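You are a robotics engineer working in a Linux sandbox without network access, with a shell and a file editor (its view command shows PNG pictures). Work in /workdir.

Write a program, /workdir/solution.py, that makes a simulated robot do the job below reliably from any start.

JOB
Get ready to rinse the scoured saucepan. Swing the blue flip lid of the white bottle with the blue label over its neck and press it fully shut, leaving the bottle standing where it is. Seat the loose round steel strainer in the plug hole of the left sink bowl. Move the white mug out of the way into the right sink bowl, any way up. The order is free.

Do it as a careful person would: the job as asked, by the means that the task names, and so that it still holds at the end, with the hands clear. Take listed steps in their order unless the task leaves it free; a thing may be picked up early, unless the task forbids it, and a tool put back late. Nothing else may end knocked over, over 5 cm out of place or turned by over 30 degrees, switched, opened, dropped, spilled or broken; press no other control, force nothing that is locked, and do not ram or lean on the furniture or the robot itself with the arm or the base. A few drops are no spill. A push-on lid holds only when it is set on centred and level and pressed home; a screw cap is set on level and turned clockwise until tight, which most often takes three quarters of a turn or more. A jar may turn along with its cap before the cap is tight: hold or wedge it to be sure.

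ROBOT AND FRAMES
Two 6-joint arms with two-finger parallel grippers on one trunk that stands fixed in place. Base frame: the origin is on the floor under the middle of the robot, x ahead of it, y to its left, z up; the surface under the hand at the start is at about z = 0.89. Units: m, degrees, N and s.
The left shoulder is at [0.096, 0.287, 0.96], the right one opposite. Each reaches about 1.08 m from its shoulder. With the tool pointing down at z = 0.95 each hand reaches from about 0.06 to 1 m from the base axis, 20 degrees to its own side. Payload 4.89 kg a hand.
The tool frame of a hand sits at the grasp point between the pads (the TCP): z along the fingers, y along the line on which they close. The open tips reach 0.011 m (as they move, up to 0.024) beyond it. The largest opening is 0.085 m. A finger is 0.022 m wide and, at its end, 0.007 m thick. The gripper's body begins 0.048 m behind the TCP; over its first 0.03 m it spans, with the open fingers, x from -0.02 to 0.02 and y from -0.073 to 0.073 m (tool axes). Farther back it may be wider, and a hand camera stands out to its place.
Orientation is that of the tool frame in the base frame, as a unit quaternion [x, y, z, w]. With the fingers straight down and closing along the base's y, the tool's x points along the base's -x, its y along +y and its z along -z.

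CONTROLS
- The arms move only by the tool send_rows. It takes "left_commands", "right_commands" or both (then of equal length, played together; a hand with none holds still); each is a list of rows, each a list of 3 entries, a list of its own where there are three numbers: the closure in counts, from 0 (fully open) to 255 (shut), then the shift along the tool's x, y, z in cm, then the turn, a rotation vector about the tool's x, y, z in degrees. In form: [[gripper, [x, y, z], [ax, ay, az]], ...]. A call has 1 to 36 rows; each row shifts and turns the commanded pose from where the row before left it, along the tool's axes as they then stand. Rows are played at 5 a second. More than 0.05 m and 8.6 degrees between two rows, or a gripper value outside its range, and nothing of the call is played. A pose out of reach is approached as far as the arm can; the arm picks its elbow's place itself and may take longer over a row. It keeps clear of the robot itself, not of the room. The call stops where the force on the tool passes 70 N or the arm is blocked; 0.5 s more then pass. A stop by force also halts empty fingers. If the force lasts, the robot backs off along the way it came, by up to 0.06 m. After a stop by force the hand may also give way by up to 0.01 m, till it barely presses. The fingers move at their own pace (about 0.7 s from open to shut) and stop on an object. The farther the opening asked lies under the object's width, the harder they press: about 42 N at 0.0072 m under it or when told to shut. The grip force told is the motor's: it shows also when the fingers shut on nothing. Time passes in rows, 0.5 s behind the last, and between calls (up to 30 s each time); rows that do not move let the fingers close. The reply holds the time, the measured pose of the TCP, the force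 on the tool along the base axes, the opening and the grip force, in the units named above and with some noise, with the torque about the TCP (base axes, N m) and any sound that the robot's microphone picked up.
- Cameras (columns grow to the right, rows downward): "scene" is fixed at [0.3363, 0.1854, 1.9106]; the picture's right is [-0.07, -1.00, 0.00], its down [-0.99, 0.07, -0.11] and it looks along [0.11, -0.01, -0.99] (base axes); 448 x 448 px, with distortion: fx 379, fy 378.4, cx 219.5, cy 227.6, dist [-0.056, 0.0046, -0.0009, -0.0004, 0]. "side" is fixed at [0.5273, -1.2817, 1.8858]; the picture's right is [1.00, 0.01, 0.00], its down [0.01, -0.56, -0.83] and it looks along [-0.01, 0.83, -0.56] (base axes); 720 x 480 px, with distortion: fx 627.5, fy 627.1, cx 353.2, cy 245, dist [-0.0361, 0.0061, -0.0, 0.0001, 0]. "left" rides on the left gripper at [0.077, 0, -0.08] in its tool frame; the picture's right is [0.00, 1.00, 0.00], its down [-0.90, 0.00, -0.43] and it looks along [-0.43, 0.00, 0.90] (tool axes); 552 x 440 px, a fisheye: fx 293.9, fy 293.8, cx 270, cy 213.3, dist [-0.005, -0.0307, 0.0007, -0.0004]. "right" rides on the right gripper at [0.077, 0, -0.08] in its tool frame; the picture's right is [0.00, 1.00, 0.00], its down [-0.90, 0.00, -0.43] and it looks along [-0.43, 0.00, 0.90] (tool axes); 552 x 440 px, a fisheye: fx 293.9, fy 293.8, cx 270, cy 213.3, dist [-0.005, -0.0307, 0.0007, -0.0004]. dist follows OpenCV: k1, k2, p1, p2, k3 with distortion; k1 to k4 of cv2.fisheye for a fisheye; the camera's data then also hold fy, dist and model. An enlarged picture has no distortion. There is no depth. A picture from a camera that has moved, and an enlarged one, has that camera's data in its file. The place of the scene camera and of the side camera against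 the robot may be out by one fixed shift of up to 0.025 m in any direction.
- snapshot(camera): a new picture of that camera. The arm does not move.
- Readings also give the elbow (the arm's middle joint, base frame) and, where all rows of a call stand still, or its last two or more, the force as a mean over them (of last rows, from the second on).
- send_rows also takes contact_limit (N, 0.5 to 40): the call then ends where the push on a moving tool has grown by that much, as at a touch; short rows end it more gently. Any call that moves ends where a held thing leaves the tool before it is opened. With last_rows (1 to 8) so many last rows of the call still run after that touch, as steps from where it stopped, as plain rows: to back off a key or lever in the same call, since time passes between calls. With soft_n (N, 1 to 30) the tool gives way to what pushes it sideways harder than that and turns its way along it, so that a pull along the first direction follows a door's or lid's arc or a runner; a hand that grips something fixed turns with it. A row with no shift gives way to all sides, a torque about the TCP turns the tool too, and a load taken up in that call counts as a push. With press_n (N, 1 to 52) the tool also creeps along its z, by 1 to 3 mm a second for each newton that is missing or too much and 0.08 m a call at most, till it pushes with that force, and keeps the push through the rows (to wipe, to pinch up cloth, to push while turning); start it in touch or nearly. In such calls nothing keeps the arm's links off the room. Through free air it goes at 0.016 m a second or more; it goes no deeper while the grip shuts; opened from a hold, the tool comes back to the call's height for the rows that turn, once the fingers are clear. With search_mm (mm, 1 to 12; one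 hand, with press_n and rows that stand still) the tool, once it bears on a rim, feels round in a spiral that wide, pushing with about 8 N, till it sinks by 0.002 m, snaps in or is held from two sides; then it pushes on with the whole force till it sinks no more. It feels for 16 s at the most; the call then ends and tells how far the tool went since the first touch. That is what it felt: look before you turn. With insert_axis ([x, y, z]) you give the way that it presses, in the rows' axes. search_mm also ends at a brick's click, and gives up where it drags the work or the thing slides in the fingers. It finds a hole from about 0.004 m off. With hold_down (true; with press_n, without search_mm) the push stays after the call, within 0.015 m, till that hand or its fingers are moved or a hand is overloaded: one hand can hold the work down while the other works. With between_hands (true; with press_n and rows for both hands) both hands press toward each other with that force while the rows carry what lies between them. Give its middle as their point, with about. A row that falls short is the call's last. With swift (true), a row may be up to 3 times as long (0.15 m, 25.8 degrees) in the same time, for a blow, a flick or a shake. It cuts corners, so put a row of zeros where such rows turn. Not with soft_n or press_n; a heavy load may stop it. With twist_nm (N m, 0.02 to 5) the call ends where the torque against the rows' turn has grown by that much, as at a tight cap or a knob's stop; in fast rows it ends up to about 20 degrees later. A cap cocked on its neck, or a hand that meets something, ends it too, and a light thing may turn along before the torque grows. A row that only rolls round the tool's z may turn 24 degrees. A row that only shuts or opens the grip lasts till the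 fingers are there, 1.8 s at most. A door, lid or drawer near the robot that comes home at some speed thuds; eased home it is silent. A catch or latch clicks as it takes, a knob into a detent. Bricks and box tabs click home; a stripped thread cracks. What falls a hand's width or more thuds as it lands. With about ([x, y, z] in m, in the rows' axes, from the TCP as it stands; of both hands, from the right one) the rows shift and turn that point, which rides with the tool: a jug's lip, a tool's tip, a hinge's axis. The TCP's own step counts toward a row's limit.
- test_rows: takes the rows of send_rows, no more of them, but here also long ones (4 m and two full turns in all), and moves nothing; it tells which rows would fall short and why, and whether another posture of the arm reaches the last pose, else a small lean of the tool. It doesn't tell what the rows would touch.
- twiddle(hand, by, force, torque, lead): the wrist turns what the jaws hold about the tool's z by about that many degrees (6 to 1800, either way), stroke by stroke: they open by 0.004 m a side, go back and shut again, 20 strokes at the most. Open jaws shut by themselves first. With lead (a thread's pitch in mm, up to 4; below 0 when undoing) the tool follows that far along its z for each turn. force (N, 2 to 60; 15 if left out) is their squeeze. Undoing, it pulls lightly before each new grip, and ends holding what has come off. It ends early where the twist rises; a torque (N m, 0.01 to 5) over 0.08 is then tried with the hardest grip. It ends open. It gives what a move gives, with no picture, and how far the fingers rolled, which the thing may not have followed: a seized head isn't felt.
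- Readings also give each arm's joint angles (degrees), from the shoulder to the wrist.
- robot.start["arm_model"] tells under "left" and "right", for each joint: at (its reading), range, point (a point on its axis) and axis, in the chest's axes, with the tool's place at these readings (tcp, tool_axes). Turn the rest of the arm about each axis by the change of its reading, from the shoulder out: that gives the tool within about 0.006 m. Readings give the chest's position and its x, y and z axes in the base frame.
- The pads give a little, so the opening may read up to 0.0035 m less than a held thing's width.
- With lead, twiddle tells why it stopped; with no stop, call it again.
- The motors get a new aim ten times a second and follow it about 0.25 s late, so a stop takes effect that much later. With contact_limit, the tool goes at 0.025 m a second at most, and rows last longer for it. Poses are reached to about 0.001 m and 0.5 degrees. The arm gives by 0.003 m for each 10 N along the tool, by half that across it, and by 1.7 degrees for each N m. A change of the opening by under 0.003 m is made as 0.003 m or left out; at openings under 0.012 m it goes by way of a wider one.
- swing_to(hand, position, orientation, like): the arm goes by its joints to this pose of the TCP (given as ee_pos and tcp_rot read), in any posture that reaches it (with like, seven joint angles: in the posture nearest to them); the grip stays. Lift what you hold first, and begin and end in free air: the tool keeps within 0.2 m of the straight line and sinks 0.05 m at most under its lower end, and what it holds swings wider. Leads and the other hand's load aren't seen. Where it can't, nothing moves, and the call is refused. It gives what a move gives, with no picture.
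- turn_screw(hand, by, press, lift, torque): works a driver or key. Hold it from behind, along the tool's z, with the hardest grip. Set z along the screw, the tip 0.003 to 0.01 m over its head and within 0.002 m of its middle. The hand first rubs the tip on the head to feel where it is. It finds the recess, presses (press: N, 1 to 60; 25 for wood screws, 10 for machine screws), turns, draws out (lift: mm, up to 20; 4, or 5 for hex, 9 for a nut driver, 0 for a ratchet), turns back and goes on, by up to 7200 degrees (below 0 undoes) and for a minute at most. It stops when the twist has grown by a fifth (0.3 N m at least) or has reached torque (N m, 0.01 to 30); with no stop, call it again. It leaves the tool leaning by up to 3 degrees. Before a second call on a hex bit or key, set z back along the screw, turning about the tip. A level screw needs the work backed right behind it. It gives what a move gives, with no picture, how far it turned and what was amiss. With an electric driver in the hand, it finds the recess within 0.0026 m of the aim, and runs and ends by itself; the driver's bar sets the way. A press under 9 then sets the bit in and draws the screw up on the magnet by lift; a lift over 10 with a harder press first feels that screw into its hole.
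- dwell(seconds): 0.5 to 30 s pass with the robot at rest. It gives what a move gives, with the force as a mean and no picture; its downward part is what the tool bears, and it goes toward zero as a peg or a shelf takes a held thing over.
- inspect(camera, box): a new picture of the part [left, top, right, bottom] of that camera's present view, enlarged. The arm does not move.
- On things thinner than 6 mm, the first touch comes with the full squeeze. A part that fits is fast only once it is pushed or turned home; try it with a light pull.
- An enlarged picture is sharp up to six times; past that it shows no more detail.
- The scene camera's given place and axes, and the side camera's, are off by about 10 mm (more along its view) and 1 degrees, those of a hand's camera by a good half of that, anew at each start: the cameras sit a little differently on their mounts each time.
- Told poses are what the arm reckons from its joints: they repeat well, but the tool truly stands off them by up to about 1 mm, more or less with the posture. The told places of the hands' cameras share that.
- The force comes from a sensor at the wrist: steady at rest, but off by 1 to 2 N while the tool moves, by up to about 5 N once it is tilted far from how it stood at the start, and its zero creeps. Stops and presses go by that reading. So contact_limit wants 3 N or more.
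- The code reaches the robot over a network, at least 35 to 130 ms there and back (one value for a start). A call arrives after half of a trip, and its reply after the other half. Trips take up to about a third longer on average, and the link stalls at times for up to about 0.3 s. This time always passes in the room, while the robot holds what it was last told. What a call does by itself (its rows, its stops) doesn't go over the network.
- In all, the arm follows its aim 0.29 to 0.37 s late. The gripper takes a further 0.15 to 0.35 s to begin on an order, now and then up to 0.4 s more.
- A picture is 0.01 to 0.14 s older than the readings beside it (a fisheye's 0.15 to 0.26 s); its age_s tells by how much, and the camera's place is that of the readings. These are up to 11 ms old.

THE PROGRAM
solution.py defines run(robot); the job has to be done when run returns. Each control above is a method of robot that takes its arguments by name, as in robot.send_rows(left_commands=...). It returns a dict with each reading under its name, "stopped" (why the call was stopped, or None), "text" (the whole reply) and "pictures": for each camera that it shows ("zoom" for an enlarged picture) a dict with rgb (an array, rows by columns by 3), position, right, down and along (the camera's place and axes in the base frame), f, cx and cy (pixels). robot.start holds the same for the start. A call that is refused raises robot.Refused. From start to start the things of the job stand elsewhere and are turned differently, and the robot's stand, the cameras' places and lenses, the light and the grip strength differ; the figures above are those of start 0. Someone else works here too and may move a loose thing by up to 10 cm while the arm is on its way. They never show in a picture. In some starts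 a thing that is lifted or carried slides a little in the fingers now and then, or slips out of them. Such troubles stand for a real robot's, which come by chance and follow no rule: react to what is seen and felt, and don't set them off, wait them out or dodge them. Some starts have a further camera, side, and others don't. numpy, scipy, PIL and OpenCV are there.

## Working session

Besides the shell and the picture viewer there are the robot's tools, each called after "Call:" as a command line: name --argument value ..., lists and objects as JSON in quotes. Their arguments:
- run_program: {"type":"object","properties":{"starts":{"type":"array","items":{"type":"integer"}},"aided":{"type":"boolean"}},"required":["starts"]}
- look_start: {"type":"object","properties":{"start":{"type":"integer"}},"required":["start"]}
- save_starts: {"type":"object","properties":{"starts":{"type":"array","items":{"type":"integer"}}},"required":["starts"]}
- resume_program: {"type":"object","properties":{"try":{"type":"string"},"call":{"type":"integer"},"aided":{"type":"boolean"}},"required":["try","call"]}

Start 0 reads:
time: 0.0
left_ee_pos: [0.4913, 0.3964, 1.1975]
left_tcp_rot: [0.0, 1.0, 0.0, 0.0]
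left_contact_force: [0.0, 0.0, 0.0]
left_ft_torque: [0.0, 0.0, 0.0]
left_grip_width: 0.0851
left_finger_force: 0.0
left_joint angles: [-15.0, -10.4, 0.0, 91.3, 80.9, 90.0, -15.0]
left_elbow: [-0.0119, 0.3929, 1.3779]
right_ee_pos: [0.4675, -0.0777, 1.1819]
right_tcp_rot: [0.0, 1.0, 0.0, -0.001]
right_contact_force: [0.0, 0.0, 0.0]
right_ft_torque: [0.0, 0.0, 0.0]
right_grip_width: 0.0851
right_finger_force: 0.1
right_joint angles: [25.4, 3.4, 0.0, 80.7, 84.1, 90.0, 25.4]
right_elbow: [0.0797, -0.4031, 1.3839]
chest position: [-0.0001, 0.0001, 0.9599]
chest axes: [[1.0, -0.0002, 0.0], [0.0002, 1.0, 0.0], [0.0, 0.0, 1.0]]
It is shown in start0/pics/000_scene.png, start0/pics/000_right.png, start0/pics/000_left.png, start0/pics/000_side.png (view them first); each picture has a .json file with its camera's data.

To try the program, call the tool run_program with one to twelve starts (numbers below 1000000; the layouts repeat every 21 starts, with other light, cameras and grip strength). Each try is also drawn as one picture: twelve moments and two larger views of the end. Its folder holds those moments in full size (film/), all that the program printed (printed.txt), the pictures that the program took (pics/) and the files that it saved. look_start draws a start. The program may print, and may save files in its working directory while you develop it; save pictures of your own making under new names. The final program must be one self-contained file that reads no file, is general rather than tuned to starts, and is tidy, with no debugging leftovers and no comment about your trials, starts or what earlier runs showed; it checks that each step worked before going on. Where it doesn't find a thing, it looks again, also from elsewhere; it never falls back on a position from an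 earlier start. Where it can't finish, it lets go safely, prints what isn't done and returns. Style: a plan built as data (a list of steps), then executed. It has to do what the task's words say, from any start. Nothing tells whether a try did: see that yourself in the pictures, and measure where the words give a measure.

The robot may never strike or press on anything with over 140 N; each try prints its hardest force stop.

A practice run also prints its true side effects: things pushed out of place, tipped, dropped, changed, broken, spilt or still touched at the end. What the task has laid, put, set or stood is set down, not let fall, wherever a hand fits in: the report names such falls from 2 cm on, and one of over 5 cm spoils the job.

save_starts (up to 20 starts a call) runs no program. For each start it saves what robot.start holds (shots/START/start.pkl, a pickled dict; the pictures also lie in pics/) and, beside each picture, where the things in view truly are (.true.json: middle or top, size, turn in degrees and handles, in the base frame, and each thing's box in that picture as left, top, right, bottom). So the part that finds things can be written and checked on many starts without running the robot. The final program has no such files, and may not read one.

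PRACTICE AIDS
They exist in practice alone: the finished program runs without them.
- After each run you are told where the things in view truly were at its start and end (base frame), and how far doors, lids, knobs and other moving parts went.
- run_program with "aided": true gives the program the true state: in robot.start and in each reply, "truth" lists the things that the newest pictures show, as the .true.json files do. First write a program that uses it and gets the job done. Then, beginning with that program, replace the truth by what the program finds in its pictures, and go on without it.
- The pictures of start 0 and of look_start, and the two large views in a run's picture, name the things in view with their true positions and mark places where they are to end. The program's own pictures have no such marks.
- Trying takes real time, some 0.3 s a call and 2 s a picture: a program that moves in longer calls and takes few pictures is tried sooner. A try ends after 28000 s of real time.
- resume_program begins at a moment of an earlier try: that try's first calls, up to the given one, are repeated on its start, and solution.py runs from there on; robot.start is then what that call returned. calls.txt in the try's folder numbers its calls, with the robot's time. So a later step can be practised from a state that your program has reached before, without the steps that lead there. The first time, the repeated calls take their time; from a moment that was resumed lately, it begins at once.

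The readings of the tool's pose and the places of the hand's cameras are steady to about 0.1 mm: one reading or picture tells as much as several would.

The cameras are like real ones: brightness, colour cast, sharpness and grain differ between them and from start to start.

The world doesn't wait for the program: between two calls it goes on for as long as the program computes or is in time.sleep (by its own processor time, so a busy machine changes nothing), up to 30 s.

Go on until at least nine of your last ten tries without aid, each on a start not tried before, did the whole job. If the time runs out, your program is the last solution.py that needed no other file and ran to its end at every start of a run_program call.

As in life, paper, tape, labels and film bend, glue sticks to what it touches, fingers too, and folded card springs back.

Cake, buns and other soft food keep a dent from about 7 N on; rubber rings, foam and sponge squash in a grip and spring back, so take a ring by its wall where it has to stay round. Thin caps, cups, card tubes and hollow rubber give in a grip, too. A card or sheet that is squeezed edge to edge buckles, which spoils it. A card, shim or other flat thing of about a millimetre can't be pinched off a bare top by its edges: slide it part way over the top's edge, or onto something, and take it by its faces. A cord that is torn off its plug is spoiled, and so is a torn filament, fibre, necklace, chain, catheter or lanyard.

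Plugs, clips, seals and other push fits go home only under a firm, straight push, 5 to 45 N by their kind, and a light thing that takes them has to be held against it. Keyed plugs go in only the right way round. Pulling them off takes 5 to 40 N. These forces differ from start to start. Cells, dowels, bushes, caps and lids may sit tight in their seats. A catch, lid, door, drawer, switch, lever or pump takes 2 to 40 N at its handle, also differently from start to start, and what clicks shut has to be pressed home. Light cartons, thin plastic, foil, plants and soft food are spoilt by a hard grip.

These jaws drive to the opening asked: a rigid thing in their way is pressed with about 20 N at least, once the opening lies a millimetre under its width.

```bash
cd /workdir; ls -laR . | head -50; for f in start0/pics/*.json; do echo $f; cat $f; echo; done; nproc; free -g; python3 -c "import cv2, numpy, scipy; print(cv2.__version__, numpy.__version__, scipy.__version__)"; python3 --version; pip list 2>/dev/null
```

```text
.:
total 16
drwxr-xr-x  4 agent agent 4096 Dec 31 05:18 .
drwxr-xr-x 22 root  root  4096 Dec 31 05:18 ..
drwxr-xr-x  2 agent agent 4096 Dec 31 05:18 pics
drwxr-xr-x  3 agent agent 4096 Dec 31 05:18 start0

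./pics:
total 8
drwxr-xr-x 2 agent agent 4096 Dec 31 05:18 .
drwxr-xr-x 4 agent agent 4096 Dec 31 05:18 ..

./start0:
total 12
drwxr-xr-x 3 agent agent 4096 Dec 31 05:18 .
drwxr-xr-x 4 agent agent 4096 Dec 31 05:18 ..
drwxr-xr-x 2 agent agent 4096 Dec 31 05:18 pics

./start0/pics:
total 1448
drwxr-xr-x 2 agent agent   4096 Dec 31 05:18 .
drwxr-xr-x 3 agent agent   4096 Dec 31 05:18 ..
-rw-r--r-- 1 agent agent    271 Jan  1  1970 000_left.json
-rw-r--r-- 1 agent agent 364994 Jan  1  1970 000_left.png
-rw-r--r-- 1 agent agent    273 Jan  1  1970 000_right.json
-rw-r--r-- 1 agent agent 350791 Jan  1  1970 000_right.png
-rw-r--r-- 1 agent agent    277 Jan  1  1970 000_scene.json
-rw-r--r-- 1 agent agent 306076 Jan  1  1970 000_scene.png
-rw-r--r-- 1 agent agent    274 Jan  1  1970 000_side.json
-rw-r--r-- 1 agent agent 428250 Jan  1  1970 000_side.png
start0/pics/000_left.json
{"position": [0.4145, 0.3969, 1.2776], "right": [0.0019, 1.0, 0.0001], "down": [0.903, -0.0018, 0.4298], "along": [0.4298, -0.0008, -0.903], "f": 293.9, "cx": 270.0, "cy": 213.3, "fy": 293.8, "dist": [-0.005, -0.0307, 0.0007, -0.0004], "model": "fisheye", "age_s": 0.248}
start0/pics/000_right.json
{"position": [0.3909, -0.0789, 1.2614], "right": [0.0016, 1.0, -0.0002], "down": [0.903, -0.0013, 0.4295], "along": [0.4295, -0.0009, -0.903], "f": 293.9, "cx": 270.0, "cy": 213.3, "fy": 293.8, "dist": [-0.005, -0.0307, 0.0007, -0.0004], "model": "fisheye", "age_s": 0.229}
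start0/pics/000_scene.json
{"position": [0.3363, 0.1854, 1.9106], "right": [-0.0721, -0.9974, 0.0], "down": [-0.991, 0.0716, -0.1128], "along": [0.1125, -0.0081, -0.9936], "f": 379.0, "cx": 219.5, "cy": 227.6, "fy": 378.4, "dist": [-0.056, 0.0046, -0.0009, -0.0004, 0], "model": "radial", "age_s": 0.023}
start0/pics/000_side.json
{"position": [0.5273, -1.2817, 1.8858], "right": [0.9999, 0.0142, 0.0], "down": [0.0079, -0.5555, -0.8315], "along": [-0.0118, 0.8314, -0.5556], "f": 627.5, "cx": 353.2, "cy": 245.0, "fy": 627.1, "dist": [-0.0361, 0.0061, -0.0, 0.0001, 0], "model": "radial", "age_s": 0.034}
2
               total        used        free      shared  buff/cache   available
Mem:               3           0           3           0           0           3
Swap:              0           0           0
4.12.0 2.3.5 1.16.1
Python 3.13.15
```

View /workdir/start0/pics/000_scene.png

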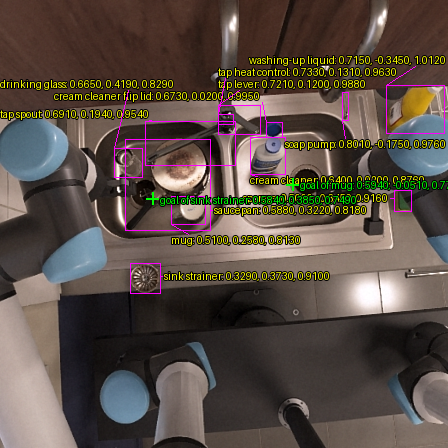

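View /workdir/start0/pics/000_right.png

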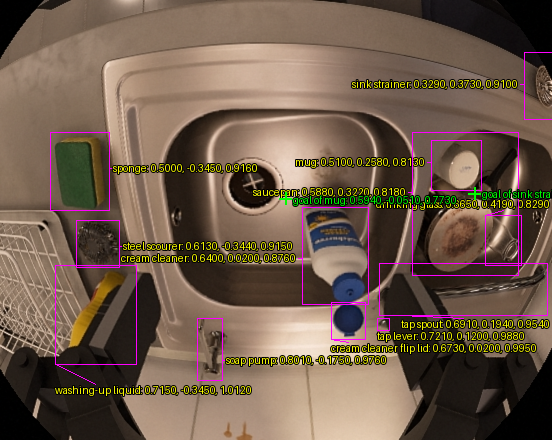

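View /workdir/start0/pics/000_left.png

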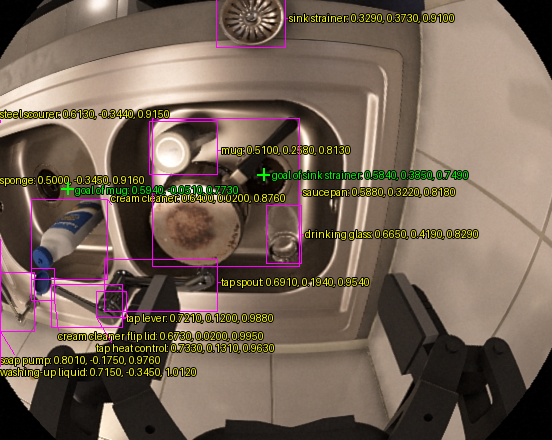

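View /workdir/start0/pics/000_side.png

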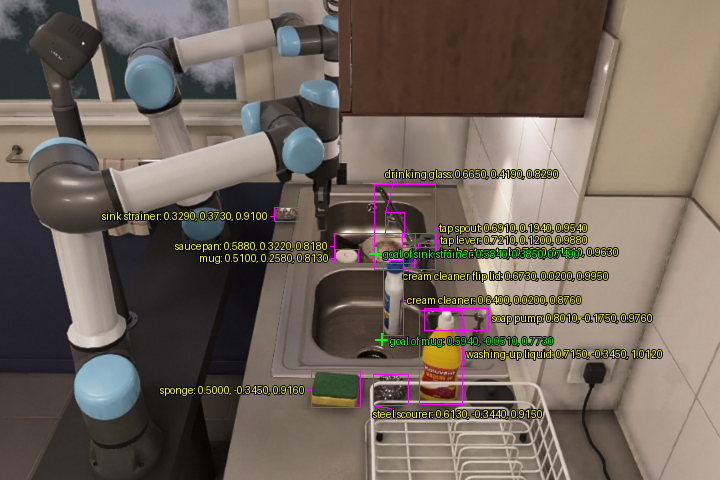

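Call:
save_starts --starts '[0,1,2,3,4,5,6,7,8,9,10]'

```text
shots/0: start.pkl, pics/000_scene.true.json, pics/000_right.true.json, pics/000_left.true.json, pics/000_side.true.json
shots/1: start.pkl, pics/000_scene.true.json, pics/000_right.true.json, pics/000_left.true.json, pics/000_side.true.json
shots/2: start.pkl, pics/000_scene.true.json, pics/000_right.true.json, pics/000_left.true.json, pics/000_side.true.json
shots/3: start.pkl, pics/000_scene.true.json, pics/000_right.true.json, pics/000_left.true.json, pics/000_side.true.json
shots/4: start.pkl, pics/000_scene.true.json, pics/000_right.true.json, pics/000_left.true.json, pics/000_side.true.json
shots/5: start.pkl, pics/000_scene.true.json, pics/000_right.true.json, pics/000_left.true.json, pics/000_side.true.json
shots/6: start.pkl, pics/000_scene.true.json, pics/000_right.true.json, pics/000_left.true.json, pics/000_side.true.json
shots/7: start.pkl, pics/000_scene.true.json, pics/000_right.true.json, pics/000_left.true.json, pics/000_side.true.json
shots/8: start.pkl, pics/000_scene.true.json, pics/000_right.true.json, pics/000_left.true.json, pics/000_side.true.json
shots/9: start.pkl, pics/000_scene.true.json, pics/000_right.true.json, pics/000_left.true.json, pics/000_side.true.json
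shots/10: start.pkl, pics/000_scene.true.json, pics/000_right.true.json, pics/000_left.true.json, pics/000_side.true.json
```

```bash
cd /workdir; ls -la shots/0 shots/0/pics; cat shots/0/pics/000_scene.true.json; echo; python3 -c "
import pickle
d=pickle.load(open('shots/0/start.pkl','rb'))
for k,v in d.items():
    if k=='pictures':
        for c,p in v.items(): print(c,{a:(b if a!='rgb' else b.shape) for a,b in p.items()})
    else: print(k,v)
"
```

```text
shots/0:
total 3044
drwxr-xr-x  3 agent agent    4096 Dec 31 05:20 .
drwxr-xr-x 13 agent agent    4096 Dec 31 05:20 ..
drwxr-xr-x  2 agent agent    4096 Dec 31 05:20 pics
-rw-r--r--  1 agent agent 3101679 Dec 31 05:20 start.pkl

shots/0/pics:
total 1408
drwxr-xr-x 2 agent agent   4096 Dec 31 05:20 .
drwxr-xr-x 3 agent agent   4096 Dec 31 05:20 ..
-rw-r--r-- 1 agent agent    271 Jan  1  1970 000_left.json
-rw-r--r-- 1 agent agent 346954 Jan  1  1970 000_left.png
-rw-r--r-- 1 agent agent   2936 Jan  1  1970 000_left.true.json
-rw-r--r-- 1 agent agent    273 Jan  1  1970 000_right.json
-rw-r--r-- 1 agent agent 334986 Jan  1  1970 000_right.png
-rw-r--r-- 1 agent agent   2913 Jan  1  1970 000_right.true.json
-rw-r--r-- 1 agent agent    277 Jan  1  1970 000_scene.json
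-rw-r--r-- 1 agent agent 298061 Jan  1  1970 000_scene.png
-rw-r--r-- 1 agent agent   2915 Jan  1  1970 000_scene.true.json
-rw-r--r-- 1 agent agent    274 Jan  1  1970 000_side.json
-rw-r--r-- 1 agent agent 414733 Jan  1  1970 000_side.png
-rw-r--r-- 1 agent agent   2946 Jan  1  1970 000_side.true.json
{"time_s": 0.0, "things": [{"name": "cream cleaner flip lid", "centre": [0.673, 0.02, 0.995], "handles": [[0.681, 0.02, 1.016]], "moves": "turns", "axis": [0.0, 1.0, 0.0], "pivot": [0.66, 0.02, 0.98], "now": 120.0, "shut_open": [0.0, 150.0], "box": [266, 122, 282, 137]}, {"name": "sink strainer", "centre": [0.329, 0.373, 0.91], "size": [0.073, 0.074, 0.02], "yaw": -173.0, "tilt": 0, "foot_top_z": [0.9, 0.919], "handles": [[0.328, 0.373, 0.916]], "box": [130, 263, 160, 293]}, {"name": "left plug hole", "top": [0.584, 0.385, 0.749], "size": [0.078, 0.078], "yaw": -90.0}, {"name": "mug", "centre": [0.51, 0.258, 0.813], "size": [0.104, 0.069, 0.081], "yaw": 102.0, "tilt": 180, "foot_top_z": [0.773, 0.854], "handles": [[0.5, 0.302, 0.799]], "box": [171, 196, 205, 224]}, {"name": "right sink bowl", "top": [0.594, -0.051, 0.773], "size": [0.27, 0.25], "yaw": -90.0}, {"name": "cream cleaner", "centre": [0.64, 0.02, 0.876], "size": [0.08, 0.046, 0.205], "yaw": -90.0, "tilt": 0, "foot_top_z": [0.773, 0.978], "box": [250, 137, 285, 174]}, {"name": "tap spout", "centre": [0.691, 0.194, 0.954], "handles": [[0.64, 0.271, 1.004]], "moves": "turns", "axis": [0.0, 0.0, 1.0], "pivot": [0.733, 0.131, 0.892], "now": 0.0, "shut_open": [0.0, 113.0], "box": [145, 121, 235, 165]}, {"name": "tap lever", "centre": [0.721, 0.12, 0.988], "handles": [[0.676, 0.075, 1.005]], "moves": "turns", "axis": [-0.71, 0.71, 0.0], "pivot": [0.741, 0.14, 0.977], "now": -0.0, "shut_open": [0.0, 24.0], "box": [218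, 105, 260, 134]}, {"name": "sponge", "centre": [0.5, -0.345, 0.916], "corners": [[0.548, -0.32, 0.903], [0.458, -0.311, 0.903], [0.452, -0.37, 0.903], [0.541, -0.38, 0.929]], "top_z": 0.932, "box": [394, 190, 411, 211]}, {"name": "drinking glass", "centre": [0.665, 0.419, 0.829], "size": [0.059, 0.058, 0.112], "yaw": -90.0, "tilt": 180, "foot_top_z": [0.773, 0.885], "box": [114, 148, 142, 177]}, {"name": "tap heat control", "centre": [0.733, 0.131, 0.963], "handles": [[0.733, 0.131, 0.964]], "moves": "turns", "axis": [0.0, 0.0, 1.0], "pivot": [0.733, 0.131, 0.892], "now": 45.0, "shut_open": [45.0, -45.0], "box": [218, 114, 233, 124]}, {"name": "saucepan", "centre": [0.588, 0.322, 0.818], "size": [0.317, 0.171, 0.089], "yaw": 134.0, "tilt": 180, "foot_top_z": [0.773, 0.862], "handles": [[0.521, 0.391, 0.797]], "box": [125, 139, 210, 230]}, {"name": "soap pump", "centre": [0.801, -0.175, 0.976], "handles": [[0.825, -0.175, 0.988]], "moves": "slides", "axis": [0.0, 0.0, -1.0], "now": -0.0, "shut_open": [0.0, 0.013], "box": [342, 92, 348, 120]}, {"name": "steel scourer", "centre": [0.613, -0.344, 0.915], "corners": [[0.643, -0.348, 0.914], [0.621, -0.316, 0.914], [0.585, -0.34, 0.917], [0.609, -0.374, 0.919]], "top_z": 0.931}, {"name": "washing-up liquid", "centre": [0.715, -0.345, 1.012], "size": [0.078, 0.05, 0.225], "yaw": -15.0, "tilt": 0, "foot_top_z": [0.9, 1.125], "box": [386, 85, 444, 133]}]}
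stopped None
text time: 0.0
left_ee_pos: [0.4913, 0.3964, 1.1975]
left_tcp_rot: [0.0, 1.0, 0.0, 0.0]
left_contact_force: [0.0, 0.0, 0.0]
left_ft_torque: [0.0, 0.0, 0.0]
left_grip_width: 0.0851
left_finger_force: 0.0
left_joint angles: [-15.0, -10.4, 0.0, 91.3, 80.9, 90.0, -15.0]
left_elbow: [-0.0119, 0.3929, 1.3779]
right_ee_pos: [0.4675, -0.0777, 1.1819]
right_tcp_rot: [0.0, 1.0, 0.0, -0.001]
right_contact_force: [0.0, 0.0, 0.0]
right_ft_torque: [0.0, 0.0, 0.0]
right_grip_width: 0.0851
right_finger_force: 0.1
right_joint angles: [25.4, 3.4, 0.0, 80.7, 84.1, 90.0, 25.4]
right_elbow: [0.0797, -0.4031, 1.3839]
chest position: [-0.0001, 0.0001, 0.9599]
chest axes: [[1.0, -0.0002, 0.0], [0.0002, 1.0, 0.0], [0.0, 0.0, 1.0]]
time 0.0
left_ee_pos [0.4913, 0.3964, 1.1975]
left_tcp_rot [0.0, 1.0, 0.0, 0.0]
left_contact_force [0.0, 0.0, 0.0]
left_ft_torque [0.0, 0.0, 0.0]
left_grip_width 0.0851
left_finger_force 0.0
left_joint angles [-15.0, -10.4, 0.0, 91.3, 80.9, 90.0, -15.0]
left_elbow [-0.0119, 0.3929, 1.3779]
right_ee_pos [0.4675, -0.0777, 1.1819]
right_tcp_rot [0.0, 1.0, 0.0, -0.001]
right_contact_force [0.0, 0.0, 0.0]
right_ft_torque [0.0, 0.0, 0.0]
right_grip_width 0.0851
right_finger_force 0.1
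right_joint angles [25.4, 3.4, 0.0, 80.7, 84.1, 90.0, 25.4]
right_elbow [0.0797, -0.4031, 1.3839]
chest position [-0.0001, 0.0001, 0.9599]
chest axes [[1.0, -0.0002, 0.0], [0.0002, 1.0, 0.0], [0.0, 0.0, 1.0]]
scene {'position': array([0.3363, 0.1854, 1.9106]), 'right': array([-0.0721, -0.9974,  0.    ]), 'down': array([-0.991 ,  0.0716, -0.1128]), 'along': array([ 0.1125, -0.0081, -0.9936]), 'f': 379.0, 'cx': 219.5, 'cy': 227.6, 'fy': 378.4, 'dist': array([-0.056 ,  0.0046, -0.0009, -0.0004,  0.    ]), 'model': 'radial', 'age_s': 0.023, 'rgb': (448, 448, 3)}
right {'position': array([ 0.3909, -0.0789,  1.2614]), 'right': array([ 1.6e-03,  1.0e+00, -2.0e-04]), 'down': array([ 0.903 , -0.0013,  0.4295]), 'along': array([ 4.295e-01, -9.000e-04, -9.030e-01]), 'f': 293.9, 'cx': 270.0, 'cy': 213.3, 'fy': 293.8, 'dist': array([-0.005 , -0.0307,  0.0007, -0.0004]), 'model': 'fisheye', 'age_s': 0.229, 'rgb': (440, 552, 3)}
left {'position': array([0.4145, 0.3969, 1.2776]), 'right': array([1.9e-03, 1.0e+00, 1.0e-04]), 'down': array([ 0.903 , -0.0018,  0.4298]), 'along': array([ 4.298e-01, -8.000e-04, -9.030e-01]), 'f': 293.9, 'cx': 270.0, 'cy': 213.3, 'fy': 293.8, 'dist': array([-0.005 , -0.0307,  0.0007, -0.0004]), 'model': 'fisheye', 'age_s': 0.248, 'rgb': (440, 552, 3)}
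side {'position': array([ 0.5273, -1.2817,  1.8858]), 'right': array([0.9999, 0.0142, 0.    ]), 'down': array([ 0.0079, -0.5555, -0.8315]), 'along': array([-0.0118,  0.8314, -0.5556]), 'f': 627.5, 'cx': 353.2, 'cy': 245.0, 'fy': 627.1, 'dist': array([-0.0361,  0.0061, -0.    ,  0.0001,  0.    ]), 'model': 'radial', 'age_s': 0.034, 'rgb': (480, 720, 3)}
arm_model {'left': {'at': [-14.96, -10.4, 0.0, 91.35, 80.92, 90.0, -14.97], 'range': [[-170.0, 170.0], [-95.0, 112.0], [0.0, 0.0], [2.0, 164.0], [-66.0, 273.0], [-170.0, 170.0], [-175.0, 175.0]], 'point': [[0.06, 0.42, 0.0], [0.0956, 0.2867, 0.0], [0.0956, 0.2867, 0.0], [-0.0123, 0.3934, 0.418], [0.3617, 0.4934, 0.4797], [0.3945, 0.3707, 0.4797], [0.491, 0.3965, 0.3797]], 'axis': [[0.0, 0.0, -1.0], [-0.2582, 0.9661, 0.0], [0.0, 0.0, 0.0], [-0.2582, 0.9661, 0.0], [0.2582, -0.9661, 0.0], [0.9661, 0.2582, -0.0004], [0.0004, 0.0, 1.0]], 'slides': [False, False, False, False, False, False, False], 'tcp': [0.491, 0.3965, 0.2376], 'tool_axes': [[-1.0, 0.0002, 0.0004], [0.0002, 1.0, 0.0], [-0.0004, 0.0, -1.0]]}, 'right': {'at': [25.43, 3.41, 0.0, 80.75, 84.09, 90.0, 25.42], 'range': [[-170.0, 170.0], [-95.0, 112.0], [0.0, 0.0], [2.0, 164.0], [-66.0, 273.0], [-170.0, 170.0], [-175.0, 175.0]], 'point': [[0.06, -0.42, 0.0], [0.0007, -0.2954, 0.0], [0.0007, -0.2954, 0.0], [0.0798, -0.4028, 0.4242], [0.432, -0.2354, 0.4642], [0.3775, -0.1207, 0.4642], [0.4677, -0.0778, 0.364]], 'axis': [[0.0, 0.0, 1.0], [-0.4294, 0.9031, 0.0], [0.0, 0.0, 0.0], [-0.4294, 0.9031, 0.0], [0.4294, -0.9031, 0.0], [-0.9031, -0.4294, 0.0011], [-0.0011, -0.0004, -1.0]], 'slides': [False, False, False, False, False, False, False], 'tcp': [0.4675, -0.0778, 0.222], 'tool_axes': [[-1.0, -0.0001, 0.0011], [-0.0001, 1.0, -0.0004], [-0.0011, -0.0004, -1.0]]}}
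```

Call:
save_starts --starts '[11,12,13,14,15,16,17,18,19,20,21,22,23]'

```text
shots/11: start.pkl, pics/000_scene.true.json, pics/000_right.true.json, pics/000_left.true.json, pics/000_side.true.json
shots/12: start.pkl, pics/000_scene.true.json, pics/000_right.true.json, pics/000_left.true.json, pics/000_side.true.json
shots/13: start.pkl, pics/000_scene.true.json, pics/000_right.true.json, pics/000_left.true.json, pics/000_side.true.json
shots/14: start.pkl, pics/000_scene.true.json, pics/000_right.true.json, pics/000_left.true.json, pics/000_side.true.json
shots/15: start.pkl, pics/000_scene.true.json, pics/000_right.true.json, pics/000_left.true.json, pics/000_side.true.json
shots/16: start.pkl, pics/000_scene.true.json, pics/000_right.true.json, pics/000_left.true.json, pics/000_side.true.json
shots/17: start.pkl, pics/000_scene.true.json, pics/000_right.true.json, pics/000_left.true.json, pics/000_side.true.json
shots/18: start.pkl, pics/000_scene.true.json, pics/000_right.true.json, pics/000_left.true.json, pics/000_side.true.json
shots/19: start.pkl, pics/000_scene.true.json, pics/000_right.true.json, pics/000_left.true.json, pics/000_side.true.json
shots/20: start.pkl, pics/000_scene.true.json, pics/000_right.true.json, pics/000_left.true.json, pics/000_side.true.json
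shots/21: start.pkl, pics/000_scene.true.json, pics/000_right.true.json, pics/000_left.true.json, pics/000_side.true.json
shots/22: start.pkl, pics/000_scene.true.json, pics/000_right.true.json, pics/000_left.true.json, pics/000_side.true.json
shots/23: start.pkl, pics/000_scene.true.json, pics/000_right.true.json, pics/000_left.true.json, pics/000_side.true.json
```

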